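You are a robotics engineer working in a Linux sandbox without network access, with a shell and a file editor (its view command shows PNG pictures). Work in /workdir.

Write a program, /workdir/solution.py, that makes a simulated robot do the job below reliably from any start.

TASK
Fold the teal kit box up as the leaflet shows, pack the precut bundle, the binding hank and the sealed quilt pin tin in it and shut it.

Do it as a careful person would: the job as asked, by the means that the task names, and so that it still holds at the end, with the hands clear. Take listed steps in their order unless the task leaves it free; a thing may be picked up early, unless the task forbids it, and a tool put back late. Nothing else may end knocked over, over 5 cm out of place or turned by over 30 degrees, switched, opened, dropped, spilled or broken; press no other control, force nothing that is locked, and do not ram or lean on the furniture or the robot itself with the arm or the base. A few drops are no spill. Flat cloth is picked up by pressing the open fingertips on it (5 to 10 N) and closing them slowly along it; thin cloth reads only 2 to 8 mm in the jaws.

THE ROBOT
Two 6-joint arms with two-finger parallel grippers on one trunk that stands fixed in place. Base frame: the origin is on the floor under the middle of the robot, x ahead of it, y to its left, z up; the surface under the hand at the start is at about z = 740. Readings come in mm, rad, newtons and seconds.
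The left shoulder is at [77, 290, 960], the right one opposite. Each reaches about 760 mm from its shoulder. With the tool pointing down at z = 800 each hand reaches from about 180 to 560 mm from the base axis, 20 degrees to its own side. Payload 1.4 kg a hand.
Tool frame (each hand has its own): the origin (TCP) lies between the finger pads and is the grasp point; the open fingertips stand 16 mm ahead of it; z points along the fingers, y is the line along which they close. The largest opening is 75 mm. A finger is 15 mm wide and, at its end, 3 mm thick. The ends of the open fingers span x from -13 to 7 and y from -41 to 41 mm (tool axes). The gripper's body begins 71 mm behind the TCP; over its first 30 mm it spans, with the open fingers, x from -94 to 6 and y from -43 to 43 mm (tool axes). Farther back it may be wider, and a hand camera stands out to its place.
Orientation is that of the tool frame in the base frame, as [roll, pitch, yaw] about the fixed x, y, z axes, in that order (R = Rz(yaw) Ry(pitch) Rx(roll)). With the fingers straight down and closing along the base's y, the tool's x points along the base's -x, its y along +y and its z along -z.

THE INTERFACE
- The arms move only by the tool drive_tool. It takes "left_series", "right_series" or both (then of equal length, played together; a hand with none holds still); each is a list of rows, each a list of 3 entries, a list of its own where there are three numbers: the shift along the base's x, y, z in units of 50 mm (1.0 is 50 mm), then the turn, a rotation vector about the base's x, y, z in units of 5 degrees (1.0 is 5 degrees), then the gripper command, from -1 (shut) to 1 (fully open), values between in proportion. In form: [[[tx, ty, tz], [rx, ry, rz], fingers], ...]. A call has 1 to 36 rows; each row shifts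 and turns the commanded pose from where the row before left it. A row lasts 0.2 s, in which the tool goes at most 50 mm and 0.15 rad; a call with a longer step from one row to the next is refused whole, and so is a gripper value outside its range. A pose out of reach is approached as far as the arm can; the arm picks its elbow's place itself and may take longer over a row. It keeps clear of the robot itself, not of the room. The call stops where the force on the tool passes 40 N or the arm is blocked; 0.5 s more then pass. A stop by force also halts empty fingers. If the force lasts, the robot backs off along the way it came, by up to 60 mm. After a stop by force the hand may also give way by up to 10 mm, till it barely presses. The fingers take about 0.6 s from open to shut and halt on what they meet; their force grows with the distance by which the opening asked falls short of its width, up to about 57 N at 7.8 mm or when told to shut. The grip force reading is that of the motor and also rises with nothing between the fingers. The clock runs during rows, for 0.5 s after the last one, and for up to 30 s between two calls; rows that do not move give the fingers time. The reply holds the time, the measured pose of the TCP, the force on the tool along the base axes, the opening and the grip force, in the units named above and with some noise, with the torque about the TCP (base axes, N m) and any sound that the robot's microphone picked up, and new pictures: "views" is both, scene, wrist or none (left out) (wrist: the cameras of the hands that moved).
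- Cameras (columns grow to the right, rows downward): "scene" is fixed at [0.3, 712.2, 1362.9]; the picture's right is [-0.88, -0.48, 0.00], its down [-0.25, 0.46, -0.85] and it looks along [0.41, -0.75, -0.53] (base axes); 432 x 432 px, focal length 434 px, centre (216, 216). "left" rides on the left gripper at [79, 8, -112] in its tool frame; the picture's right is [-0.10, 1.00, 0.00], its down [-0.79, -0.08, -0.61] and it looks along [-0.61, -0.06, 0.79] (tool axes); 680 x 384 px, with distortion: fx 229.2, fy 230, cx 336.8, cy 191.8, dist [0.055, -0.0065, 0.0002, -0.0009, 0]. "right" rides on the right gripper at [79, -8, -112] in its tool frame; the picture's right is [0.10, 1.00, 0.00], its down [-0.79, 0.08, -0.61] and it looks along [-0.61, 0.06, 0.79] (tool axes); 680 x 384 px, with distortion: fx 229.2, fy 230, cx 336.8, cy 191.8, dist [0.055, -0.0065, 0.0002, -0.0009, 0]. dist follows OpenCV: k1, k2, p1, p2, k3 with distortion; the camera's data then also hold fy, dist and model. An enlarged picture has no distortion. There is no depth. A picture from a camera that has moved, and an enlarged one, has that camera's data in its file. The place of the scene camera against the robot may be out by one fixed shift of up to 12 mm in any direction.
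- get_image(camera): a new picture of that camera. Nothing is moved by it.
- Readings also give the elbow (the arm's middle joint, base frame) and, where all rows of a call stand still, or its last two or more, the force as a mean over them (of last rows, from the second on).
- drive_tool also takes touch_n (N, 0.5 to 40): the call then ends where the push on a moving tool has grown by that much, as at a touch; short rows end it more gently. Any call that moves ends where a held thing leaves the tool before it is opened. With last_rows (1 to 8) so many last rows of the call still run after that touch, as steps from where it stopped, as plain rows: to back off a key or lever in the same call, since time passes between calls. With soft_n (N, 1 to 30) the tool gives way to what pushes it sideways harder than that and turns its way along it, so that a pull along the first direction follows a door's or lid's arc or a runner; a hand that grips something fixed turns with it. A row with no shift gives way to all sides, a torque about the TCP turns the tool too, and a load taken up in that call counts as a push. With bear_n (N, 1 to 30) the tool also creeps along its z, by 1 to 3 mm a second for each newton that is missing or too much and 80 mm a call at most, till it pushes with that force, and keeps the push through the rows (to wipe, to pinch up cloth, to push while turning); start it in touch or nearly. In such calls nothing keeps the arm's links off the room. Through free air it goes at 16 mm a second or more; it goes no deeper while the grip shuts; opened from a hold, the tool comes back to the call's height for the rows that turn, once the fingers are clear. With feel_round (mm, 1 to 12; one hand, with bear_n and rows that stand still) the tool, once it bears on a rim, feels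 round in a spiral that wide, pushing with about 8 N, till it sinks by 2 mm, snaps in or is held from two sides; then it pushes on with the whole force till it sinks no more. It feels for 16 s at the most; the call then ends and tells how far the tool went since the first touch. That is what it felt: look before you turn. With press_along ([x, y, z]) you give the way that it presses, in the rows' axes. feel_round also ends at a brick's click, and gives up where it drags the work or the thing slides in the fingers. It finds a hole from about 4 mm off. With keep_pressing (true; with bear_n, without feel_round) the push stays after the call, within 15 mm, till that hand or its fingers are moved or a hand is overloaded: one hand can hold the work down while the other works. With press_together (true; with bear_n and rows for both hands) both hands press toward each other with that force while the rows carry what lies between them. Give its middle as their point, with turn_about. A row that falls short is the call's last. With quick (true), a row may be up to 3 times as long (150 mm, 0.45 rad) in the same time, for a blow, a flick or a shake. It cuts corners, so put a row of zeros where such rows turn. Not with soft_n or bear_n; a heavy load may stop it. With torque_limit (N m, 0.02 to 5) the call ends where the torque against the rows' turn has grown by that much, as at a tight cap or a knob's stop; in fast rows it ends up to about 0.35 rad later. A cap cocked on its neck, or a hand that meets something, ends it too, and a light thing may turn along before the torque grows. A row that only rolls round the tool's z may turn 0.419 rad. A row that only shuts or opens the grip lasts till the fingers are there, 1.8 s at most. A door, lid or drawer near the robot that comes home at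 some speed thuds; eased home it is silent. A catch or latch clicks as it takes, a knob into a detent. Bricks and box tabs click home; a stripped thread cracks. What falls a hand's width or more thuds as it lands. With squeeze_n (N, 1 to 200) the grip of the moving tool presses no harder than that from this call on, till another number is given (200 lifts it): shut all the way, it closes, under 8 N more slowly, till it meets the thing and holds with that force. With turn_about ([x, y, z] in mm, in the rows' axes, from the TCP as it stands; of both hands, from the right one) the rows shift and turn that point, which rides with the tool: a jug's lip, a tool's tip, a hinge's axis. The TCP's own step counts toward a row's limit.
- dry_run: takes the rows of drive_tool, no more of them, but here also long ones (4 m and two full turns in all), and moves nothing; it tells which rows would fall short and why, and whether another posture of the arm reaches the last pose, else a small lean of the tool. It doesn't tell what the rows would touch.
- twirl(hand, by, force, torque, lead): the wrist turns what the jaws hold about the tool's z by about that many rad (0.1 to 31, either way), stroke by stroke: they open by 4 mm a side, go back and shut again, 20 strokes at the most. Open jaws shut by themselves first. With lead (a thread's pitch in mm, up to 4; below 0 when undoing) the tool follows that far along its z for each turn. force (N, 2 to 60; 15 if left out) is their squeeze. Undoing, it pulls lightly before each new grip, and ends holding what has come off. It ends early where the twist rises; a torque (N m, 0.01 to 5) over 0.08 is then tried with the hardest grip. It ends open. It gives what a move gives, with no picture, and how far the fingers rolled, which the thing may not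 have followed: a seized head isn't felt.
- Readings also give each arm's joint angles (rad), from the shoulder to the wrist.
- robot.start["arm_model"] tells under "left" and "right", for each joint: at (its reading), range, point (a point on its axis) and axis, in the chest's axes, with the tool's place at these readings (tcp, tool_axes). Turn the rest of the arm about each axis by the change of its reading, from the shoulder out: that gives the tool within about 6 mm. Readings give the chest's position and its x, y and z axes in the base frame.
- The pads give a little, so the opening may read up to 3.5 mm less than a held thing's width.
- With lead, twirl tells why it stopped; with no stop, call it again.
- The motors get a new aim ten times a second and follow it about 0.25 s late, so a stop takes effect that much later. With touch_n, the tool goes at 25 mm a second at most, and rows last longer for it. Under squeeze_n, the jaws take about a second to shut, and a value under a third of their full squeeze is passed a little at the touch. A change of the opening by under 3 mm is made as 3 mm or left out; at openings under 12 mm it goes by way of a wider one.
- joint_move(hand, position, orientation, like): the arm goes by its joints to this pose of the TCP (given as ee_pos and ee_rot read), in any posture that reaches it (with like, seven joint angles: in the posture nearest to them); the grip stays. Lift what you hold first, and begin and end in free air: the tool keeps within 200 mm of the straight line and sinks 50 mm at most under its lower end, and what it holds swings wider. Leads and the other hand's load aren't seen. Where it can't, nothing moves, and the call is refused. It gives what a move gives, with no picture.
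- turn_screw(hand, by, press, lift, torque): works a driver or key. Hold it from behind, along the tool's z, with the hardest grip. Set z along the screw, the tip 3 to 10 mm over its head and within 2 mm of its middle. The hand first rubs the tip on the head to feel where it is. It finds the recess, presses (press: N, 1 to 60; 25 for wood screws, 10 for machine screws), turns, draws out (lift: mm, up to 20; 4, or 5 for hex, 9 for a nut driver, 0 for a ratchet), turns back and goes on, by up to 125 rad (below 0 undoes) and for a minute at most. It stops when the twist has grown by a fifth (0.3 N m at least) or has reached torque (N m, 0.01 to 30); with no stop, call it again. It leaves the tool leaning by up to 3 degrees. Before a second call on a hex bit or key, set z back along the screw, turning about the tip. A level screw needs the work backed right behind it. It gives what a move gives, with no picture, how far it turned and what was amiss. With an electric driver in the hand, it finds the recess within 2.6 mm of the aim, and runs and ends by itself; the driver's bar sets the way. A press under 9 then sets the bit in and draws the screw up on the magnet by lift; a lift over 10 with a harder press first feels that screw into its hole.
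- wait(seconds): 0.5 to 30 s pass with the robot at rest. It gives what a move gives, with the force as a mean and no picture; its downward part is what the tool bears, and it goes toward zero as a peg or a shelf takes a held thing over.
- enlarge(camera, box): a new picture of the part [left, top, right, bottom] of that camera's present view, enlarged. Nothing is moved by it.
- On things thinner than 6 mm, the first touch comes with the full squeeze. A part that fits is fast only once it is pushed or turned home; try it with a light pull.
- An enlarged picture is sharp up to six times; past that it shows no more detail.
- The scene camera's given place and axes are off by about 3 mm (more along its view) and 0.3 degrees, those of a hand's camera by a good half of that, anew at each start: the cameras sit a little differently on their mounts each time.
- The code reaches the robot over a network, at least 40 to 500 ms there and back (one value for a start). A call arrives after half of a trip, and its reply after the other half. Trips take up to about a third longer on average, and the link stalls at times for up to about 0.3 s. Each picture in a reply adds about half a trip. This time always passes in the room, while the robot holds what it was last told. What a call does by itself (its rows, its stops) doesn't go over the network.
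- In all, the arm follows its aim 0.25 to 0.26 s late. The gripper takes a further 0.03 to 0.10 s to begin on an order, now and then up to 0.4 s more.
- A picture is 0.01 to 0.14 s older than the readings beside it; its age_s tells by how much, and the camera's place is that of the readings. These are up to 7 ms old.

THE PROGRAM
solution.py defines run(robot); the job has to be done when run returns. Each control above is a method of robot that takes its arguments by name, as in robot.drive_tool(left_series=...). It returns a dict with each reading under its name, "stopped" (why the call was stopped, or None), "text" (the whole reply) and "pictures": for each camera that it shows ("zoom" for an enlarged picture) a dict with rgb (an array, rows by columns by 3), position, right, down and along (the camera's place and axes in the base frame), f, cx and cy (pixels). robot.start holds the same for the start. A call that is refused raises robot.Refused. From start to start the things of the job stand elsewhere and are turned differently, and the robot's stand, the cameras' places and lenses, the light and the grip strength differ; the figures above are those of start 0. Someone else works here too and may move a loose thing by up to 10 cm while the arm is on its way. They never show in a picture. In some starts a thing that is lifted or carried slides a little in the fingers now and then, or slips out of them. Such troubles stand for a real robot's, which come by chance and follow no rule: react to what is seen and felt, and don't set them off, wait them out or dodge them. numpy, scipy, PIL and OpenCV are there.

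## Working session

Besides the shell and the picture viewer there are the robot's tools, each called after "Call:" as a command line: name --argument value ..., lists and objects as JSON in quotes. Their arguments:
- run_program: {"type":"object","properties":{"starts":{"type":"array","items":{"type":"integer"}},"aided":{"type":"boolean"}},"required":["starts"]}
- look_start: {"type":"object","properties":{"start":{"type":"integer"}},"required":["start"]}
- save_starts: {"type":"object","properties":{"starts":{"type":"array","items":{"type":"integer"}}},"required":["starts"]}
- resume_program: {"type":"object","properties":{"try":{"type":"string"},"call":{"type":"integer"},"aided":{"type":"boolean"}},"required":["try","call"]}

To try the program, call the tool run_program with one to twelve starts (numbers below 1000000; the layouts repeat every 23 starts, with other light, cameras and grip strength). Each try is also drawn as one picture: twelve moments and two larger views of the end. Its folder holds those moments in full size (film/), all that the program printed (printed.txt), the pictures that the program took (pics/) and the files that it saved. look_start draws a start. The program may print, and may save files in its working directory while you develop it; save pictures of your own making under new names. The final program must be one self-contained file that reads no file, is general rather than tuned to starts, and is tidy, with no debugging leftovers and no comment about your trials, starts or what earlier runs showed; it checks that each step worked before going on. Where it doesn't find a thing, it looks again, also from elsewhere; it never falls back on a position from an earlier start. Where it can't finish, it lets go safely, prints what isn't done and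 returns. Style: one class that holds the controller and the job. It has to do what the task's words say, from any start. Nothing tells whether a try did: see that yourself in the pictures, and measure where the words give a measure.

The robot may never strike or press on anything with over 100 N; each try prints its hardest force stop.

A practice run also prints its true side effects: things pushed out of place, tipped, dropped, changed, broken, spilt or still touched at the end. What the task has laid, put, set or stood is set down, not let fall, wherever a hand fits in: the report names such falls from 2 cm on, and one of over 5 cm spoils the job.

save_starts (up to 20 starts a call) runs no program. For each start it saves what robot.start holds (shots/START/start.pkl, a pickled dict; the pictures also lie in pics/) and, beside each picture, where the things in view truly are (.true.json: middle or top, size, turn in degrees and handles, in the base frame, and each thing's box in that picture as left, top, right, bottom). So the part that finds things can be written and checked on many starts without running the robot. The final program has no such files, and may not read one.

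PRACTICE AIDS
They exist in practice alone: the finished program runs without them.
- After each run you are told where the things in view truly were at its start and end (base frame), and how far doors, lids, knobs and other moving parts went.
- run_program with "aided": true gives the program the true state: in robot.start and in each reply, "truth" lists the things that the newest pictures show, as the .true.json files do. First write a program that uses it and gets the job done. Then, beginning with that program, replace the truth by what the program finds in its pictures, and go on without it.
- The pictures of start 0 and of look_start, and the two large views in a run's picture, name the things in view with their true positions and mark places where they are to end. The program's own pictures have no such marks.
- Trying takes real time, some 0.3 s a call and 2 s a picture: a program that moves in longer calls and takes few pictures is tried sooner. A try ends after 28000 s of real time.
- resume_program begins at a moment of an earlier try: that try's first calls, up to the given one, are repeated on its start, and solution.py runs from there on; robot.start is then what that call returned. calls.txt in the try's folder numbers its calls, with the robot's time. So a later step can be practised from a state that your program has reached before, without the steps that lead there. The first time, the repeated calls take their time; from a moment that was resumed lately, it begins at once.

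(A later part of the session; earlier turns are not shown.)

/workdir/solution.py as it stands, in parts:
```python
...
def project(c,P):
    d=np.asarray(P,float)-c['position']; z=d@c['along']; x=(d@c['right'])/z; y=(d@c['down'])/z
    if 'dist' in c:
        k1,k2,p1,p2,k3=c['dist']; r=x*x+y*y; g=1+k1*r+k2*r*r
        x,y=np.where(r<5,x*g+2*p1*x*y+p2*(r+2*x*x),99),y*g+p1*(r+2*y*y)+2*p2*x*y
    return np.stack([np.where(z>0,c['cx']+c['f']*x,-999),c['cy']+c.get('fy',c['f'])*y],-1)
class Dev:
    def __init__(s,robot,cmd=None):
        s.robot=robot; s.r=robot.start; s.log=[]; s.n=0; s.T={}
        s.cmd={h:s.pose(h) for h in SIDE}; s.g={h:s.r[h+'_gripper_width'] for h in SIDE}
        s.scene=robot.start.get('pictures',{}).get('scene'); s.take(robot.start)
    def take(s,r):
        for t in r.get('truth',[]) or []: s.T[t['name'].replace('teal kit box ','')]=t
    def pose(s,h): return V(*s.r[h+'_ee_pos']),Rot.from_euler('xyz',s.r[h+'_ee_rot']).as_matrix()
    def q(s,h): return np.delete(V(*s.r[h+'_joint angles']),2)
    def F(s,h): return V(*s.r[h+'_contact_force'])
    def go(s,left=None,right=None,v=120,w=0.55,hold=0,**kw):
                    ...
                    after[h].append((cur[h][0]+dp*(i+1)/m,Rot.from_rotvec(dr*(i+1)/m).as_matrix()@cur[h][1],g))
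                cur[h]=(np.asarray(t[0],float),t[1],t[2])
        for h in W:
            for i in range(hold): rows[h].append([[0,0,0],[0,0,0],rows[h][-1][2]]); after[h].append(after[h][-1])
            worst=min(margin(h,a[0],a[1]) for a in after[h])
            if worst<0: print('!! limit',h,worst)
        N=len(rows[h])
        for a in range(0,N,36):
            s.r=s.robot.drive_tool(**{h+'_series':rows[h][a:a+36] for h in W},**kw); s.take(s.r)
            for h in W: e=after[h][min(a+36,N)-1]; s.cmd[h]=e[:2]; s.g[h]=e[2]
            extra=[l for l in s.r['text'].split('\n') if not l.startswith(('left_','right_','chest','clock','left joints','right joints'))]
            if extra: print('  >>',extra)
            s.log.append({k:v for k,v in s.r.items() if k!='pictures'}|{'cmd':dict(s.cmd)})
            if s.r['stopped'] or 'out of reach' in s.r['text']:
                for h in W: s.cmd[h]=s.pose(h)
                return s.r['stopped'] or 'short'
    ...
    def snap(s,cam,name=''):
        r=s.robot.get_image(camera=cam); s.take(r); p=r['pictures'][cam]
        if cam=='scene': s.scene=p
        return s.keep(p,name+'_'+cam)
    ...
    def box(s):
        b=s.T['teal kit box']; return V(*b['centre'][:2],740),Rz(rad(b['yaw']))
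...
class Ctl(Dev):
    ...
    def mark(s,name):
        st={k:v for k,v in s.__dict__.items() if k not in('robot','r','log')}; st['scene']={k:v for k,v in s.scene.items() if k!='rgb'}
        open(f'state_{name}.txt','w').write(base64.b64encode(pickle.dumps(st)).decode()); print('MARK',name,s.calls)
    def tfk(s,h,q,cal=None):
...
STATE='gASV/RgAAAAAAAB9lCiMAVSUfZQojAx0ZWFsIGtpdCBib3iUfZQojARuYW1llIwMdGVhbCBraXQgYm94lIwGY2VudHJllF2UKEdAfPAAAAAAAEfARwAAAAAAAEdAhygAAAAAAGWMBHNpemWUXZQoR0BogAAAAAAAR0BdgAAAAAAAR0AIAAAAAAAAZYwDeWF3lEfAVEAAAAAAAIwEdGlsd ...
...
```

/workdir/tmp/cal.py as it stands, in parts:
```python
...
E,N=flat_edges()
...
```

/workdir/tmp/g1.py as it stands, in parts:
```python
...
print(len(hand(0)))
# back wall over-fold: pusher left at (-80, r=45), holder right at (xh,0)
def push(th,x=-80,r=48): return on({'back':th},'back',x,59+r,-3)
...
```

```bash
cd /workdir && mkdir -p src/old && mv src/e?.py src/old/ && cat > src/a_head.py <<'E'
"""Folds the teal kit box, packs the bundle, the hank and the tin in it and shuts it.

Lengths are in mm and forces in N. The box frame lies on the table under the middle of the base panel,
with x along the width of the box (to the right, seen from its front) and y toward the lid.
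"""
from collections import namedtuple

import cv2
import numpy as np
from scipy.optimize import least_squares
from scipy.spatial.transform import Rotation

TABLE = 740.0
UP = np.array([0.0, 0.0, 1.0])
SIDE = {'left': 1, 'right': -1}
OTHER = {'left': 'right', 'right': 'left'}
TIP = np.array([0.0, 0.0, 16.0])
DOWN = np.diag([-1.0, 1.0, -1.0])
LIMITS = np.array([[-2.583, 3.019], [-1.535, 2.059], [0.035, 3.054], [-1.535, 1.535], [0.035, 3.106], [-2.059, 2.059]])
JOINT_STIFFNESS = np.array([80, 80, 80, 10, 10, 10]) * 1000.0
JOINT_LAG = np.array([0.006, 0.022, 0.015, 0.010, 0.013, 0.011])
CREASE_STIFFNESS = 0.025  # N mm per degree and per mm of crease

Aim = namedtuple('Aim', 'tip axes gap force')
Panel = namedtuple('Panel', 'parent hinge axis outline')


class Setback(Exception):
    """A step did not go as planned."""


def vec(*values):
    return np.array(values, float)


def unit(v):
    return np.asarray(v, float) / np.linalg.norm(v)


def turn(axis, angle):
    """Rotation matrices about x (0), y (1) or z (2); the angle may be an array."""
    c, s = np.cos(angle), np.sin(angle)
    i, j = (axis + 1) % 3, (axis + 2) % 3
    out = np.zeros(np.shape(angle) + (3, 3))
    out[..., axis, axis] = 1
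    out[..., i, i] = out[..., j, j] = c
    out[..., j, i], out[..., i, j] = s, -s
    return out


def spin(rotation_vector):
    return Rotation.from_rotvec(rotation_vector).as_matrix()


def twist(axes, reference):
    """The rotation vector that takes reference to axes."""
    return Rotation.from_matrix(axes @ reference.T).as_rotvec()


def wrap(degrees, period=360):
    return (degrees + period / 2) % period - period / 2


def leaning(heading, lean, roll=0):
    """Tool axes: the fingers point toward heading, lean degrees off plumb; at roll 0 the camera trails."""
    return turn(2, np.radians(heading)) @ turn(1, -np.radians(lean)) @ turn(2, np.radians(roll)) @ DOWN


def die_cut():
    """The panels of the blank, each with its crease and its outline (anticlockwise) as it lies flat."""
    def both(half):
        return np.array(half + [(-x, y) for x, y in half[::-1]])

    def flipped(outline, sx, sy=1):
        return (np.array(outline) * (sx, sy))[::sx * sy]

    ear = [(95, 61.8), (145.3, 61.8), (149.3, 66.2), (149.3, 99), (124.3, 112.7), (95, 114.7)]
    wing = [(87, 119.5), (97.5, 121.7), (107.5, 129), (120.5, 145), (135.7, 167.5), (135.7, 207), (87, 224)]
    outer = [(98.2, -59), (104, -60.3), (156.4, -60.3), (156.4, 60.3), (104, 60.3), (98.2, 59)]
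    top = [(156.4, -56), (163.1, -56), (163.1, 56), (156.4, 56)]
    inner = [(163.1, -56), (219, -53.3), (219, 53.3), (163.1, 56)]
    panels = {
        'base': Panel(None, None, None, both([(98.2, -59), (98.2, 59)])),
        'front': Panel('base', (0, -59), (-1, 0),
                       both([(4, -107.3), (8.6, -110.6), (10.5, -116.5), (95.5, -116.5), (95.5, -59)])),
        'back': Panel('base', (0, 59), (1, 0), both([(95.3, 59), (95.3, 117.2)])),
        'lid': Panel('back', (0, 117.2), (1, 0), both([(87.3, 117.2), (87.3, 231.7)])),
        'tuck': Panel('lid', (0, 231.7), (1, 0),
                      both([(82.5, 231.7), (82.5, 261), (80.8, 269.4), (76, 276.6), (69, 281.3), (60.5, 283)]))}
    for side, sx in (('left', -1), ('right', 1)):
        for name, parent, x, outline, sy in (
                ('front ear', 'front', 95, ear, -1), ('back ear', 'back', 95, ear, 1), ('wing', 'lid', 87, wing, 1),
                ('outer', 'base', 98.2, outer, 1), ('top', f'{side} outer', 156.4, top, 1),
                ('inner', f'{side} top', 163.1, inner, 1)):
            panels[f'{side} {name}'] = Panel(parent, (sx * x, 0), (0, -sx), flipped(outline, sx, sy))
    return panels


PANELS = die_cut()
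E
cat > src/b_arm.py <<'E'


class KitBoxPacker:
    def __init__(self, robot):
        self.robot = robot
        self.reading = robot.start
        self.command = {hand: self.joints(hand) for hand in SIDE}
        self.target = {hand: self.joints(hand) for hand in SIDE}
        self.gap = {hand: self.reading[hand + '_gripper_width'] for hand in SIDE}
        self.force = {hand: np.zeros(3) for hand in SIDE}
        self.lag = {hand: np.array([-JOINT_LAG, JOINT_LAG]) for hand in SIDE}
        self.lead = {hand: np.zeros(6) for hand in SIDE}
        self.bias = {hand: np.zeros(12) for hand in SIDE}
        self.box = None
        self.fold = {name: 0.0 for name in PANELS if name != 'base'}
        self.random = np.random.default_rng(0)

    # ---------------------------------------------------------------- kinematics

    @staticmethod
    def chain(hand, q):
        """Joint places, joint axes, TCP and tool axes of the nominal arm; q may be a stack."""
        s = SIDE[hand]
        q = np.moveaxis(np.asarray(q), -1, 0)
        frame = turn(2, -s * q[0])
        place = vec(60, 300 * s, 960) + 0 * frame[..., 0]
        places, axes = [place], [-s * frame[..., 2]]
        for link, axis, sign, angle in (((20, 0, 0), 1, 1, q[1] - np.pi / 2), ((264, 0, 0), 1, 1, q[2] - np.pi / 2),
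                                        ((60, 0, -245), 1, 1, q[3]), ((0, 0, -74), 0, s, q[4] - np.pi / 2),
                                        ((0, 0, 0), 2, s, q[5])):
            place = place + frame @ link
            places.append(place)
            axes.append(sign * frame[..., axis])
            frame = frame @ turn(axis, sign * angle)
        return np.stack(places, -2), np.stack(axes, -2), place + frame @ (-44.1, 0, -166.3), frame @ DOWN

    def forward(self, hand, q, bias=None):
        """Where the fingertips truly are at these joint readings, and the tool axes."""
        bias = self.bias[hand] if bias is None else bias
        _, _, tcp, axes = self.chain(hand, q + bias[:6])
        return tcp + bias[6:9] + axes @ (TIP + bias[9:]), axes

    def inverse(self, hand, tip, axes):
        """The joint readings for a fingertip pose, or None where the arm does not reach it."""
        s, bias = SIDE[hand], self.bias[hand]
        wrist = tip - bias[6:9] - axes @ (TIP + bias[9:] + (44.1, 0, 166.3)) - (60, 300 * s, 960)
        heading = np.arctan2(wrist[1], wrist[0])
        m = turn(2, -heading) @ axes @ DOWN
        pitch = np.arctan2(m[0, 2], m[2, 2])
        out, up = np.hypot(*wrist[:2]) - 20 + 74 * np.sin(pitch), wrist[2] + 74 * np.cos(pitch)
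        upper, fore = 264, np.hypot(60, 245)
        bend = (out ** 2 + up ** 2 - upper ** 2 - fore ** 2) / (2 * upper * fore)
        if abs(bend) > 0.995:
            return None
        bend = np.arccos(bend)
        shoulder = np.pi / 2 - np.arctan2(up, out) - np.arctan2(fore * np.sin(bend), upper + fore * np.cos(bend))
        elbow = np.pi / 2 + bend - np.arctan2(245, 60)
        q = vec(-s * heading, shoulder, elbow, pitch - shoulder - elbow + np.pi,
                np.pi / 2 - s * np.arcsin(np.clip(m[1, 2], -1, 1)), s * np.arctan2(m[1, 0], m[1, 1])) - bias[:6]
        return q if self.joint_room(q) > 0.03 else None

    @staticmethod
    def joint_room(q):
        return -1 if q is None else min((q - LIMITS[:, 0]).min(), (LIMITS[:, 1] - q).min())

    def reach(self, hand, aim):
        q = self.inverse(hand, aim.tip, aim.axes)
        if q is None:
            raise Setback(f'the {hand} hand does not reach {aim.tip.round()}')
        return q

    def jacobian(self, hand, q):
        places, axes, tcp, tool = self.chain(hand, q + self.bias[hand][:6])
        return np.cross(axes, tcp + tool @ TIP - places)

    def compliance(self, hand):
        """How far the fingertips give way, in mm per N."""
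        jacobian = self.jacobian(hand, self.target[hand])
        return jacobian.T @ (jacobian / JOINT_STIFFNESS[:, None])

    def joints(self, hand):
        return np.delete(np.array(self.reading[hand + '_joint angles'], float), 2)

    def tip(self, hand):
        return self.forward(hand, self.joints(hand))[0]

    def aimed(self, hand, shift=0.0, **changes):
        """The present aim of a hand, shifted or otherwise changed."""
        tip, axes = self.forward(hand, self.target[hand])
        return Aim(tip + shift, axes, self.gap[hand], self.force[hand])._replace(**changes)

    # ---------------------------------------------------------------- motion

    def call(self, tool, **arguments):
        reply = getattr(self.robot, tool)(**arguments)
        if 'left_joint angles' in reply:
            self.reading = reply
        return reply

    def motor_aims(self, hand, path, free):
        """Joint commands for a path of (joints, gap, force), leading by the joints' friction and by the force."""
        def loaded(q, force):
            return q + self.jacobian(hand, q) @ force / JOINT_STIFFNESS if force.any() else q

        start = self.joints(hand) if free else loaded(self.target[hand], self.force[hand])
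        wanted = np.array([start] + [loaded(q, force) for q, _, force in path])
        commands, heading = wanted[1:].copy(), np.zeros(6, int)
        if free:
            self.lead[hand] = np.clip(self.command[hand] - start, *self.lag[hand])
        for j in range(6):
            way = np.sign(np.diff(wanted[:, j]))
            cuts = [0] + [i for i in range(1, len(way)) if way[i] != way[i - 1]] + [len(way)]
            for a, b in zip(cuts, cuts[1:]):
                run = wanted[b, j] - wanted[a, j]
                if abs(run) > (0.0015 if j < 3 else 0.003):
                    heading[j] = np.sign(run)
                    self.lead[hand][j] = self.lag[hand][int(run > 0), j]
                commands[a:b, j] += self.lead[hand][j]
        return np.clip(commands, LIMITS[:, 0] + 0.005, LIMITS[:, 1] - 0.005), heading

    def play(self, paths, free=False, **options):
        """Drives paths of (joints, gap, force) of equal length; free moves also teach the joints' friction."""
        plans = {hand: self.motor_aims(hand, path, free) for hand, path in paths.items()}
        rows, states = {hand: [] for hand in paths}, {hand: [] for hand in paths}
        now = {hand: self.command[hand] for hand in paths}
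        for i in range(len(next(iter(paths.values())))):
            ends = {hand: self.chain(hand, np.array([now[hand], plans[hand][0][i]]))[2:] for hand in paths}
            parts = 1 + int(max(max(np.linalg.norm(p[1] - p[0]) / 45, np.linalg.norm(twist(r[1], r[0])) / 0.135)
                                for p, r in ends.values()))
            for hand, path in paths.items():
                steps = np.linspace(now[hand], plans[hand][0][i], parts + 1)
                _, _, tcp, axes = self.chain(hand, steps)
                for k in range(parts):
                    rows[hand].append([((tcp[k + 1] - tcp[k]) / 50).tolist(),
                                       (np.degrees(twist(axes[k + 1], axes[k])) / 5).tolist(),
                                       float(np.clip(path[i][1] / 37.5 - 1, -1, 1))])
                    states[hand].append((steps[k + 1], *path[i]))
                now[hand] = steps[-1]
        count = len(next(iter(rows.values())))
        for a in range(0, count, 36):
            reply = self.call('drive_tool', **{f'{hand}_series': rows[hand][a:a + 36] for hand in rows}, **options)
            for hand in rows:
                self.command[hand], self.target[hand], self.gap[hand], self.force[hand] = states[hand][:a + 36][-1]
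            if reply['stopped'] or 'out of reach' in reply['text']:
                self.resume_after_stop(rows)
                raise Setback(f'a move was cut short ({reply["stopped"] or "out of reach"})')
        if free:
            for hand, (_, heading) in plans.items():
                trail = self.command[hand] - self.joints(hand)
                for j in np.flatnonzero(heading):
                    lag = self.lag[hand][(heading[j] + 1) // 2]
                    lag[j] += 0.5 * np.clip(trail[j] - lag[j], -0.012, 0.012)

    def resume_after_stop(self, hands):
        for hand in hands:
            self.command[hand], self.target[hand] = self.joints(hand), self.joints(hand)
            self.force[hand], self.lead[hand] = np.zeros(3), np.zeros(6)

    def move(self, speed=80, free=False, **ways):
        """Straight moves through the aims given for either hand or both; other arguments go to drive_tool."""
        options = {key: ways.pop(key) for key in list(ways) if key not in SIDE}
        ways = {hand: [self.aimed(hand)] + (way if isinstance(way, list) else [way]) for hand, way in ways.items()}
        paths = {hand: [] for hand in ways}
        for k in range(len(next(iter(ways.values()))) - 1):
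            legs = {hand: (way[k], way[k + 1], twist(way[k + 1].axes, way[k].axes)) for hand, way in ways.items()}
            count = 1 + int(max(max(np.linalg.norm(b.tip - a.tip) / (0.2 * speed), np.linalg.norm(swing) / 0.1,
                                    np.linalg.norm(b.force - a.force) / 4) for a, b, swing in legs.values()))
            for hand, (a, b, swing) in legs.items():
                for t in np.arange(1, count + 1) / count:
                    q = self.reach(hand, a._replace(tip=a.tip + t * (b.tip - a.tip), axes=spin(t * swing) @ a.axes))
                    paths[hand].append((q, a.gap + t * (b.gap - a.gap), a.force + t * (b.force - a.force)))
        self.play(paths, free, **options)

    def settle(self, hand, within=1.2):
        """Takes out what is left of the lag of a hand that is in free air."""
        for _ in range(2):
            if np.linalg.norm(self.tip(hand) - self.aimed(hand).tip) > within:
                self.move(free=True, **{hand: self.aimed(hand)})

    def push_along(self, hand, stations, most=8.0, speed=50, within=2.5):
        """Follows aims that each carry an expected force, and adds force along it where the hand falls behind."""
        extra = 0.0
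        for leg in [stations[k:k + 2] for k in range(0, len(stations), 2)] + [stations[-1:]] * 3:
            self.move(speed, **{hand: [aim._replace(force=aim.force + extra * unit(aim.force)) for aim in leg]})
            way = unit(leg[-1].force)
            short = (leg[-1].tip - self.tip(hand)) @ way
            if leg[-1] is stations[-1] and abs(short) < within:
                break
            extra = np.clip(extra + short / (way @ self.compliance(hand) @ way), -0.9 * np.linalg.norm(leg[-1].force), most)
        return short

    # ---------------------------------------------------------------- the box and the room

    def box_frame(self, box=None):
        x, y, yaw = self.box if box is None else box
        return vec(x, y, TABLE), turn(2, np.radians(yaw))

    def panel_frames(self, folds=None):
        """For each panel the rotation and shift that take its flat outline to its place in the box frame."""
        angles, frames = self.fold | (folds or {}), {'base': (np.eye(3), np.zeros(3))}
        for name, panel in list(PANELS.items())[1:]:
            about = int(panel.axis[0] == 0)
            swing, hinge = turn(about, panel.axis[about] * np.radians(angles[name])), vec(*panel.hinge, 1.5)
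            axes, shift = frames[panel.parent]
            frames[name] = axes @ swing, axes @ (hinge - swing @ hinge) + shift
        return frames

    def on_panel(self, name, point, folds=None):
        """A point of the flat blank, and the inner face's normal there, in the box frame."""
        axes, shift = self.panel_frames(folds)[name]
        return axes @ point + shift, axes[:, 2]

    def aim(self, point, axes, gap=0.0, force=(0, 0, 0)):
        """An aim given in the box frame."""
        origin, frame = self.box_frame()
        return Aim(origin + frame @ point, frame @ axes, gap, frame @ np.array(force, float))

    def in_box(self, point):
        origin, frame = self.box_frame()
        return (point - origin) @ frame

    def spheres(self, hand, q, gap):
        """Spheres that cover a hand and its arm, for a stack of joint readings: centres and radii."""
        cover = [(x, y, -91, 22) for x in (-82, -48, -15) for y in (-25, 0, 25)]
        cover += [(-44, 0, -125, 32), (-44, 0, -160, 32), (-44, 0, -195, 34), (79, 0, -128, 23)]
        cover += [(x, 0, -135, 14) for x in (0, 25, 50)]
        for x, z, radius in ((0, -4, 5), (-4, -15, 9), (-2, -30, 8), (-20, -28, 8), (-2, -46, 10), (-22, -46, 12),
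                             (-42, -46, 8), (-3, -63, 12), (-30, -64, 12), (-58, -62, 10), (-78, -66, 8), (-96, -70, 8)):
            cover += [(x, s * (gap / 2 + radius / 2), z, radius) for s in (1, -1)]
        cover = np.array(cover, float)
        tip, axes = self.forward(hand, q)
        places = self.chain(hand, q + self.bias[hand][:6])[0]
        along = np.linspace(0, 1, 7)[:, None]
        links = [places[:, i, None] * (1 - along) + places[:, i + 1, None] * along for i in (1, 2, 3)]
        return (np.concatenate([tip[:, None] + cover[:, :3] @ np.swapaxes(axes, 1, 2)] + links, 1),
                np.r_[cover[:, 3], np.repeat([44, 38, 35], 7)])

    def clearances(self, hand, q, gap):
        """For a stack of joint readings, the room to the box, to the furniture and to the other arm."""
        centres, radii = self.spheres(hand, q, gap)
        x, y, z = np.moveaxis(centres, -1, 0)
        stand = np.maximum(690 - x, z - 1100)
        pole = np.hypot(x, y) - 90
        platform = np.maximum(x - 170, z - 900)
        furniture = np.minimum.reduce([z - TABLE - 18, stand, pole, np.where(radii == 44, 99, platform)])
        card = np.full(x.shape, 200.0)
        if self.box is not None:
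            local = self.in_box(centres)
            for name, (axes, shift) in self.panel_frames().items():
                outline = PANELS[name].outline
                flat = (local - shift) @ axes
                beyond = np.maximum(np.maximum(vec(*outline.min(0), 0) - flat, flat - vec(*outline.max(0), 3)), 0)
                card = np.minimum(card, np.linalg.norm(beyond, axis=-1))
        other, sizes = self.spheres(OTHER[hand], self.target[OTHER[hand]][None], self.gap[OTHER[hand]])
        squares = (centres ** 2).sum(-1)[..., None] + (other[0] ** 2).sum(-1) - 2 * centres @ other[0].T
        arm = (np.sqrt(np.maximum(squares, 0)) - sizes).min(-1) - 22
        return np.stack([(room - radii).min(1) for room in (card, furniture, arm)], 1)

    def route(self, hand, goal, gap):
        """The shortest of several joint paths to the goal that keeps clear of everything."""
        start = self.target[hand]
        lever = vec(450, 450, 350, 260, 200, 130)
        ends = self.clearances(hand, np.array([start, goal]), gap) - 2

        def sampled(corners, step):
            return np.concatenate([np.linspace(a, b, 2 + int(np.linalg.norm((b - a) * lever) / step))[1:]
                                   for a, b in zip(corners, corners[1:])])

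        def is_clear(corners):
            for step in (70, 14):
                q = sampled(corners, step)
                needs = [end + 0.1 * np.linalg.norm((q - at) * lever, axis=1)[:, None] for end, at in zip(ends, (start, goal))]
                if (self.clearances(hand, q, gap) < np.minimum(np.minimum(*needs), 14)).any():
                    return False
            return True

        def lifted(q):
            tip, axes = self.forward(hand, q)
            for back, up in ((0, 40), (50, 0), (30, 70), (90, 30), (50, 130)):
                raised = self.inverse(hand, tip - back * axes[:, 2] + up * UP, axes)
                if raised is not None:
                    yield [raised]

        if is_clear([start, goal]):
            return sampled([start, goal], 42)
        exits, entries, middles = [[], *lifted(start)], [[], *lifted(goal)], [[]]
        for _ in range(4):
            options = [[start] + a + m + b + [goal] for a in exits for m in middles for b in entries]
            options.sort(key=lambda corners: np.linalg.norm(np.diff(corners, axis=0) * lever, axis=1).sum())
            for corners in options[:150]:
                if is_clear(corners):
                    return sampled(corners, 42)
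            places = self.random.uniform((260, 80, 850), (460, 380, 1020), (8, 3)) * (1, SIDE[hand], 1)
            middles = [self.inverse(hand, place, self.natural(hand, place, self.random.uniform(10, 50))) for place in places]
            middles = [[q] for q in middles if q is not None]
        raise Setback(f'no clear way for the {hand} hand')

    def travel(self, hand, aim):
        """Goes to an aim in free air round whatever is in the way."""
        path = self.route(hand, self.reach(hand, aim), max(aim.gap, self.gap[hand]))
        self.play({hand: [(q, aim.gap, np.zeros(3)) for q in [*path, path[-1]]]}, free=True)

    @staticmethod
    def natural(hand, point, lean, roll=0):
        """Tool axes that point away from the hand's own shoulder."""
        return leaning(np.degrees(np.arctan2(point[1] - 300 * SIDE[hand], point[0] - 60)), lean, roll)

    def park(self, hand):
        place = vec(330, 330 * SIDE[hand], 920)
        self.travel(hand, Aim(place, self.natural(hand, place, 15), 0.0, np.zeros(3)))

    def withdraw(self, hand, shift, **changes):
        """Lets the force go and moves off by a shift in the box frame."""
        here = self.tip(hand) - self.aimed(hand).tip
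        slack = dict(force=np.zeros(3), **changes)
        self.move(**{hand: [self.aimed(hand, here, **slack), self.aimed(hand, here + self.box_frame()[1] @ shift, **slack)]})
E
cat > src/dev.py <<'E'


import pickle, base64, time
from PIL import Image
np.set_printoptions(precision=1, suppress=True, linewidth=200)
TRUE={'front wall':'front','back wall':'back','lid':'lid','tuck flap':'tuck'}
for s_ in SIDE:
    for a_,b_ in (('front ear','front ear'),('back ear','back ear'),('outer wall','outer'),('wall top','top'),('inner wall','inner'),('lid wing','wing')): TRUE[f'{s_} {a_}']=f'{s_} {b_}'
class Dev(KitBoxPacker):
    def __init__(s,robot):
        KitBoxPacker.__init__(s,robot); s.calls=0; s.n=0; s.T={}; s.tfold=dict(s.fold); s.tbox=None; s.scene_cam=None
        if STATE:
            st=pickle.loads(base64.b64decode(STATE)); s.__dict__.update(st)
        else: s.scene_cam={k:v for k,v in robot.start['pictures']['scene'].items() if k!='rgb'}
        s.take(robot.start)
    def take(s,r):
        for t in r.get('truth') or []:
            n=t['name'].replace('teal kit box ',''); s.T[n]=t
            if n in TRUE: s.tfold[TRUE[n]]=t['now']
            if n=='teal kit box': s.tbox=vec(*t['centre'][:2],t['yaw'])
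    def call(s,tool,**a):
        r=KitBoxPacker.call(s,tool,**a); s.calls+=1; s.take(r)
        extra=[l for l in r['text'].split('\n') if l and not l.startswith(('left_','right_','chest','clock','truth'))]
        if extra and tool=='drive_tool': print('  >>',extra)
        for cam,p in (r.get('pictures') or {}).items():
            s.n+=1; Image.fromarray(p['rgb']).save(f'p{s.n:03d}_{cam}.png')
            pickle.dump({'pic':p,'cam':cam,'q':{h:s.joints(h) for h in SIDE},'reading':{k:v for k,v in s.reading.items() if k not in('pictures','truth')},'bias':s.bias,'gap':dict(s.gap),'box':s.box,'fold':dict(s.fold),'tbox':s.tbox,'tfold':dict(s.tfold),'T':dict(s.T),'seen':[t['name'] for t in r.get('truth') or []]},open(f'p{s.n:03d}_{cam}.pkl','wb'))
        return r
    def mark(s,name):
        st={k:v for k,v in s.__dict__.items() if k not in('robot','reading')}
        open(f'state_{name}.txt','w').write(base64.b64encode(pickle.dumps(st)).decode()); print('MARK',name,s.calls,'t=%.0f'%s.reading['clock'])
    def show(s,h,tag=''):
        a=s.aimed(h); B=s.box_frame()[1]; print(f"{tag} {h[0]} p={s.in_box(s.tip(h))} err={(s.tip(h)-a.tip)@B} F={a.force@B} w={s.reading[h+'_gripper_width']}")
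    def angles(s,tag=''):
        print(tag,s.tbox,s.T['teal kit box'].get('tilt'),' '.join(f"{''.join(w[0] for w in n.split()) if ' ' in n else n}={v:.0f}" for n,v in s.tfold.items() if abs(v)>.5))
    def zoom(s,p=(0,20,50),size=380,tag=None):
        c=s.scene_cam; d=s.aim(vec(*p),DOWN).tip-c['position']; u=216+c['f']*vec(d@c['right'],d@c['down'])/(d@c['along']); k=int(size/2*c['f']/np.linalg.norm(d)); u=np.clip(u,k,432-k).astype(int)
        s.call('enlarge',camera='scene',box=[int(u[0]-k),int(u[1]-k),int(u[0]+k),int(u[1]+k)])
        if tag: s.angles(tag)
class Aided(Dev):
    def look(s,*hands,tag='look'):
        for h in hands: s.call('get_image',camera=h)
        s.call('get_image',camera='scene'); s.box=s.tbox.copy(); s.fold=dict(s.tfold); s.angles(tag)
    def note(s,tag,hand=None):
        if hand: s.show(hand,tag)
        if ZOOM: s.zoom(tag=tag)
ZOOM=True
E
cat > src/c_fold.py <<'E'

    # ---------------------------------------------------------------- handling the card

    def hold(self, hand, point, axes, gap=0.0, force=14.0):
        """Pins the blank to the table with the fingertips."""
        self.travel(hand, self.aim(vec(*point, 22), axes, gap))
        self.move(40, **{hand: [self.aim(vec(*point, 5), axes, gap), self.aim(vec(*point, 3), axes, gap, -force * UP)]})

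    def drag(self, goal, grips):
        """Slides the blank to a goal pose under the fingertips of both hands, which stand at given points of it."""
        start, swing = self.box.copy(), wrap(goal[2] - self.box[2])
        stages = [start + t * vec(*(goal - start)[:2], swing) for t in np.linspace(0, 1, 3 + int(abs(swing) / 8))]
        ways = {}
        for hand, (point, axes) in grips.items():
            ways[hand] = [Aim(origin + frame @ vec(*point, 3), frame @ axes, 0.0, -4 * UP)
                          for origin, frame in map(self.box_frame, stages)]
            self.travel(hand, self.aim(vec(*point, 22), axes))
        self.move(40, **{hand: [self.aimed(hand, -17 * UP), way[0]] for hand, way in ways.items()})
        offset = {hand: self.tip(hand) - way[0].tip for hand, way in ways.items()}
        pull = {hand: [2.0 * unit(b.tip - a.tip + 1e-6) for a, b in zip(way, way[1:])] for hand, way in ways.items()}
        self.move(70, **{hand: [aim._replace(force=aim.force + f) for aim, f in zip(way[1:], pull[hand])]
                         for hand, way in ways.items()})
        for _ in range(2):
            short = {hand: (way[-1].tip + offset[hand] - self.tip(hand)) * (1, 1, 0) for hand, way in ways.items()}
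            if max(map(np.linalg.norm, short.values())) > 5:
                self.move(**{hand: self.aimed(hand, short[hand]) for hand in ways})
        self.move(**{hand: [self.aimed(hand, self.tip(hand) - self.aimed(hand).tip + up * UP, force=np.zeros(3))
                            for up in (0, 35)] for hand in ways})
        self.box = stages[-1]

    def crease_force(self, name, angle, lever):
        """The force that holds a crease at an angle: card springs back by two fifths of its bend."""
        length = np.ptp(PANELS[name].outline @ PANELS[name].axis)
        return max(0.3, CREASE_STIFFNESS * length * min(angle - self.fold[name], 6.6 + 0.4 * angle) / lever)

    def lift_edge(self, hand, name, point, outward, folds, lean, squeeze):
        """Raises a flat flap by the friction of one finger pad on its edge, far enough to set its creases.

        lean is the tool's lean along that edge, as a direction times its tangent; the camera trails.
        """
        gap, outward, point = 40.0, vec(*outward, 0), vec(*point, 0)
        along = unit(vec(*lean, 0) - UP - 0.14 * outward)
        camera = unit(np.cross(outward, along))
        camera *= -np.sign(camera[:2] @ lean)
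        axes = np.column_stack([camera, np.cross(along, camera), along])
        pad = axes[:, 1] * np.sign(axes[:, 1] @ outward) * gap / 2
        flat = {crease: 0.0 for crease in folds}
        edge = self.on_panel(name, point, flat)[0] * (1, 1, 0) - pad + 6 * abs(camera[2]) * UP
        self.travel(hand, self.aim(edge + 9 * outward + 30 * UP, axes, gap))
        self.move(40, free=True, **{hand: self.aim(edge + 9 * outward + 8 * UP, axes, gap)})
        self.move(30, **{hand: self.aim(edge + 8 * outward, axes, gap, -5 * UP)})
        self.move(20, **{hand: self.aim(edge, axes, gap, -5 * UP - 5 * outward)})
        self.move(20, **{hand: self.aim(edge, axes, gap, -2 * UP - squeeze * outward)})
        self.note('edge', hand)
        root = next(iter(folds))
        crease = self.on_panel(root, vec(*PANELS[root].hinge, 1.5))[0]
        start, way = self.on_panel(name, point, flat)[0], []
        for t in np.linspace(0, 1, 8):
            place = self.on_panel(name, point, {key: t * angle for key, angle in folds.items()})[0]
            chord = (place - crease) @ outward * outward + (place[2] - crease[2]) * UP
            across = unit(chord @ outward * UP - chord[2] * outward)
            bend = self.crease_force(root, t * folds[root], np.linalg.norm(chord))
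            way.append(self.aim(edge + place - start, axes, gap, bend * across - squeeze * unit(chord)))
        self.move(50, **{hand: way})
        self.note('lifted', hand)
        self.withdraw(hand, 25 * outward + 15 * UP)

    def swing(self, hand, name, stations, folds=None):
        """Aims that push a panel round from its outside: (angle, point of the flat blank, tool axes) each."""
        way = []
        for angle, point, axes in stations:
            place, normal = self.on_panel(name, vec(*point, -3), (folds or {}) | {name: angle})
            lever = abs(np.cross(vec(*point, 0) - vec(*PANELS[name].hinge, 0), vec(*PANELS[name].axis, 0))[2])
            way.append(self.aim(place, axes, 0.0, self.crease_force(name, angle, lever) * normal))
        return way

    # ---------------------------------------------------------------- the folds

    def fold_back_wall(self, angle=150):
        self.hold('right', (-60, -2), leaning(112, 58, 90))
        self.look()
        if self.fold['back'] < 8:
            self.lift_edge('left', 'tuck', (-40, 283), (0, 1), {'back': 33, 'lid': 27, 'tuck': 9}, (0.55, 0), 2.5)
            self.look('left')
        stations = []
        for a in np.linspace(self.fold['back'], angle, 10):
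            point = np.interp(a, (60, 110), (-85, -74)), np.interp(a, (60, 110), (117, 109))
            axes = leaning(np.interp(a, (35, 90), (4, -35)), np.interp(a, (90, 150), (60, 38)), 90)
            stations.append((a, point, axes))
        way = self.swing('left', 'back', stations)
        first = self.in_box(way[0].tip) * (1, 1, 0) + 4 * UP
        self.travel('left', self.aim(first + (-75, 8, 35), stations[0][2]))
        self.move(50, free=True, left=self.aim(first + (-25, 2, 4), stations[0][2]))
        self.settle('left')
        self.move(30, left=self.aim(first, stations[0][2], 0, (1, 0, 0)))
        self.note('under', 'left')
        self.push_along('left', way[1:4])
        self.note('part', 'left')
        self.push_along('left', way[4:])
        self.note('over', 'left')
        self.move(80, left=[aim._replace(force=np.zeros(3)) for aim in way[:2:-1]])
        self.withdraw('left', (-50, 30, 20))
        self.look('left')
E
cat > mk.sh <<'E'
#!/bin/bash
# mk.sh exp.py [statefile]
cd /workdir
{ cat src/[a-d]_*.py; if [ -n "$2" ]; then echo "STATE='$(cat $2)'"; else echo "STATE=None"; fi; cat src/dev.py $1; } > solution.py && python3 -m py_compile solution.py
E
python3 - <<'E'
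import pickle,base64,numpy as np
st=pickle.loads(base64.b64decode(open('/workdir/runs/011_start19/state_cal.txt').read()))
new=dict(calls=st['calls'],n=st['n'],scene_cam=st['scene'],command=st['qc'],target=st['qd'],gap=st['g'],lag=st['lag'],lead=st['off'],bias=st['cal'],T=st['T'],tbox=np.array([463.,-45,-81]))
open('/workdir/tmp/state_cal19.txt','w').write(base64.b64encode(pickle.dumps(new)).decode()); print(st['calls'],st['cal'],st['lag'])
E
cat > src/e1.py <<'E'
def run(robot):
    d=Aided(robot); d.look()
    d.drag(vec(430,-20,-45),{'left':((-130,0),leaning(50,20,0)),'right':((130,0),leaning(110,25,0))})
    d.park('left'); d.look(); d.mark('a')
    d.fold_back_wall(); d.mark('b')
E
./mk.sh src/e1.py tmp/state_cal19.txt
```

```text
35 {'left': array([ 7.88095395e-03, -2.28255137e-02,  2.61462654e-02, -6.51401720e-02,
        1.18417792e-02,  1.86501256e-02, -8.58825812e+00,  4.86767517e-01,
       -1.84444976e+00, -1.09300954e+00,  6.84464866e-01, -1.26917305e+00]), 'right': array([-1.11108544e-02, -1.47416257e-02,  2.71688744e-02, -1.04854923e-01,
        1.23192350e-02, -6.55127997e-02, -1.88663870e+01,  1.15862194e+01,
        4.84854538e-01, -6.28173155e-01, -1.04470074e+00, -8.84152103e-01])} {'left': array([[-0.00288644, -0.01949937, -0.01869221, -0.01155497, -0.0094656 ,
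        -0.00830422],
       [ 0.00403197,  0.02574991,  0.00946564,  0.01092216,  0.01611671,
         0.00570268]]), 'right': array([[-0.00473   , -0.02516885, -0.01338214, -0.01530817, -0.00988477,
        -0.01184557],
       [ 0.00561727,  0.02289352,  0.01623733,  0.01175998,  0.01074361,
         0.00835442]])}
```

Call:
resume_program --try "011_start19" --call 35 --aided true

```text
start 19: the program crashed; ended at 98 s after 11 calls; force stops 0; side effects: kit box is still touched; picture: runs/020_start19/film.png
truly, at the start (base frame, mm): teal kit box middle [463.0, -45.0, 741.0], turned -81.0 degrees; precut bundle middle [567.0, -341.0, 749.0], turned 65.0 degrees; teal kit box inside top [466.0, -44.0, 743.0], turned -81.0 degrees; binding hank middle [555.0, 411.0, 748.0], turned -178.0 degrees; sealed quilt pin tin middle [630.0, -224.0, 748.0], turned -167.0 degrees; teal kit box left front ear middle [357.0, 61.0, 741.0], turned to -0.0 degrees (shut 90.0, open 0.0); teal kit box left wall top middle [437.0, 113.0, 741.0], turned to 0.0 degrees (shut 90.0, open 0.0); teal kit box left inner wall middle [432.0, 144.0, 741.0], turned to 0.0 degrees (shut 90.0, open 0.0); teal kit box left outer wall middle [442.0, 81.0, 741.0], turned to -0.0 degrees (shut 90.0, open 0.0); teal kit box right front ear middle [396.0, -178.0, 741.0], turned to -0.0 degrees (shut 90.0, open 0.0); teal kit box front wall middle [376.0, -59.0, 741.0], turned to 0.0 degrees (shut 90.0, open 0.0); teal kit box left back ear middle [529.0, 88.0, 741.0], turned to 0.0 degrees (shut 90.0, open 0.0); teal kit box right outer wall middle [483.0, -171.0, 741.0], turned to -0.0 degrees (shut 90.0, open 0.0); teal kit box right wall top middle [488.0, -203.0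, 741.0], turned to 0.0 degrees (shut 90.0, open 0.0); teal kit box right inner wall middle [493.0, -234.0, 741.0], turned to 0.0 degrees (shut 90.0, open 0.0); teal kit box back wall middle [550.0, -31.0, 741.0], turned to -0.0 degrees (shut 90.0, open 0.0)
truly, at the end (base frame, mm): teal kit box middle [448.0, -20.0, 741.0], turned -58.0 degrees; precut bundle middle [567.0, -341.0, 749.0], turned 65.0 degrees; teal kit box inside top [451.0, -18.0, 743.0], turned -58.0 degrees; binding hank middle [555.0, 411.0, 748.0], turned -178.0 degrees; sealed quilt pin tin middle [630.0, -224.0, 748.0], turned -167.0 degrees; teal kit box left outer wall middle [381.0, 89.0, 742.0], turned to 0.0 degrees (shut 90.0, open 0.0); teal kit box front wall middle [373.0, -66.0, 742.0], turned to 0.0 degrees (shut 90.0, open 0.0); teal kit box left front ear middle [311.0, 38.0, 742.0], turned to 0.0 degrees (shut 90.0, open 0.0); teal kit box left wall top middle [364.0, 116.0, 742.0], turned to 0.1 degrees (shut 90.0, open 0.0); teal kit box back wall middle [523.0, 26.0, 741.0], turned to -0.0 degrees (shut 90.0, open 0.0); teal kit box left back ear middle [458.0, 128.0, 742.0], turned to 0.0 degrees (shut 90.0, open 0.0); teal kit box left inner wall middle [348.0, 143.0, 742.0], turned to -0.0 degrees (shut 90.0, open 0.0); teal kit box right outer wall middle [515.0, -129.0, 742.0], turned to 0.0 degrees (shut 90.0, open 0.0); teal kit box lid middle [597.0, 71.0, 741.0], turned to 0.0 degrees (shut 90.0, open 0.0); teal kit box left lid wing middle [541.0, 164.0, 742.0], turned to 0.0 degrees (shut 90.0, open 0.0); teal kit box right back ear middle [585.0, -78.0, 742.0], turned to 0.0 degrees (shut 90.0, open 0.0)
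truly, parts that move: teal kit box left front ear turns from 90 (shut) to 0 (open) degrees: -0 at the start, -0 to -0 on the way, 0 at the end; teal kit box left wall top turns from 90 (shut) to 0 (open) degrees: 0 at the start, 0 to 0.1 on the way, 0.1 at the end; teal kit box left inner wall turns from 90 (shut) to 0 (open) degrees: 0 at the start, 0 to 0 on the way, -0 at the end; teal kit box left outer wall turns from 90 (shut) to 0 (open) degrees: -0 at the start, -0 to -0 on the way, 0 at the end; teal kit box right front ear turns from 90 (shut) to 0 (open) degrees: -0 at the start, -0 to -0 on the way, -0 at the end; teal kit box front wall turns from 90 (shut) to 0 (open) degrees: 0 at the start, 0 to 0 on the way, 0 at the end; teal kit box left back ear turns from 90 (shut) to 0 (open) degrees: 0 at the start, 0 to 0 on the way, 0 at the end; teal kit box right outer wall turns from 90 (shut) to 0 (open) degrees: -0 at the start, -0 to -0 on the way, 0 at the end
look [463. -45. -81.] 0 
  >> ["left joints allow a turn about the tool's z of: [2.094, -2.094]"]
  >> ["right joints allow a turn about the tool's z of: [2.269, -1.92]"]
  >> ["left joints allow a turn about the tool's z of: [2.094, -2.094]", "right joints allow a turn about the tool's z of: [2.269, -1.92]"]
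  >> ["left joints allow a turn about the tool's z of: [2.967, -1.222]", "right joints allow a turn about the tool's z of: [2.793, -1.222]"]
  >> ["left joints allow a turn about the tool's z of: [2.967, -1.222]", "right joints allow a turn about the tool's z of: [2.793, -1.222]"]
  >> ["left joints allow a turn about the tool's z of: [2.967, -1.222]", "right joints allow a turn about the tool's z of: [2.793, -1.222]"]
  >> ["left joints allow a turn about the tool's z of: [2.094, -2.094]"]
look [448. -20. -58.] 0 
MARK a 44 t=90
  >> ["right joints allow a turn about the tool's z of: [3.665, -0.349]"]
  >> ["right joints allow a turn about the tool's z of: [3.84, -0.349]", 'stops so far: 1', 'stopped in row 8 (right hand): the arm was blocked; the commanded pose is now the measured one']
Traceback (most recent call last):
  File "solution.py", line 571, in run
    d.fold_back_wall(); d.mark('b')
    ~~~~~~~~~~~~~~~~^^
  File "solution.py", line 495, in fold_back_wall
    self.hold('right', (-60, -2), leaning(112, 58, 90))
    ~~~~~~~~~^^^^^^^^^^^^^^^^^^^^^^^^^^^^^^^^^^^^^^^^^^
  File "solution.py", line 422, in hold
    self.move(40, **{hand: [self.aim(vec(*point, 5), axes, gap), self.aim(vec(*point, 3), axes, gap, -force * UP)]})
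    ~~~~~~~~~^^^^^^^^^^^^^^^^^^^^^^^^^^^^^^^^^^^^^^^^^^^^^^^^^^^^^^^^^^^^^^^^^^^^^^^^^^^^^^^^^^^^^^^^^^^^^^^^^^^^^^^
  File "solution.py", line 271, in move
    self.play(paths, free, **options)
    ~~~~~~~~~^^^^^^^^^^^^^^^^^^^^^^^^
  File "solution.py", line 245, in play
    raise Setback(f'a move was cut short ({reply["stopped"] or "out of reach"})')
<run_path>.Setback: a move was cut short (stopped in row 8 (right hand): the arm was blocked; the commanded pose is now the measured one)
```

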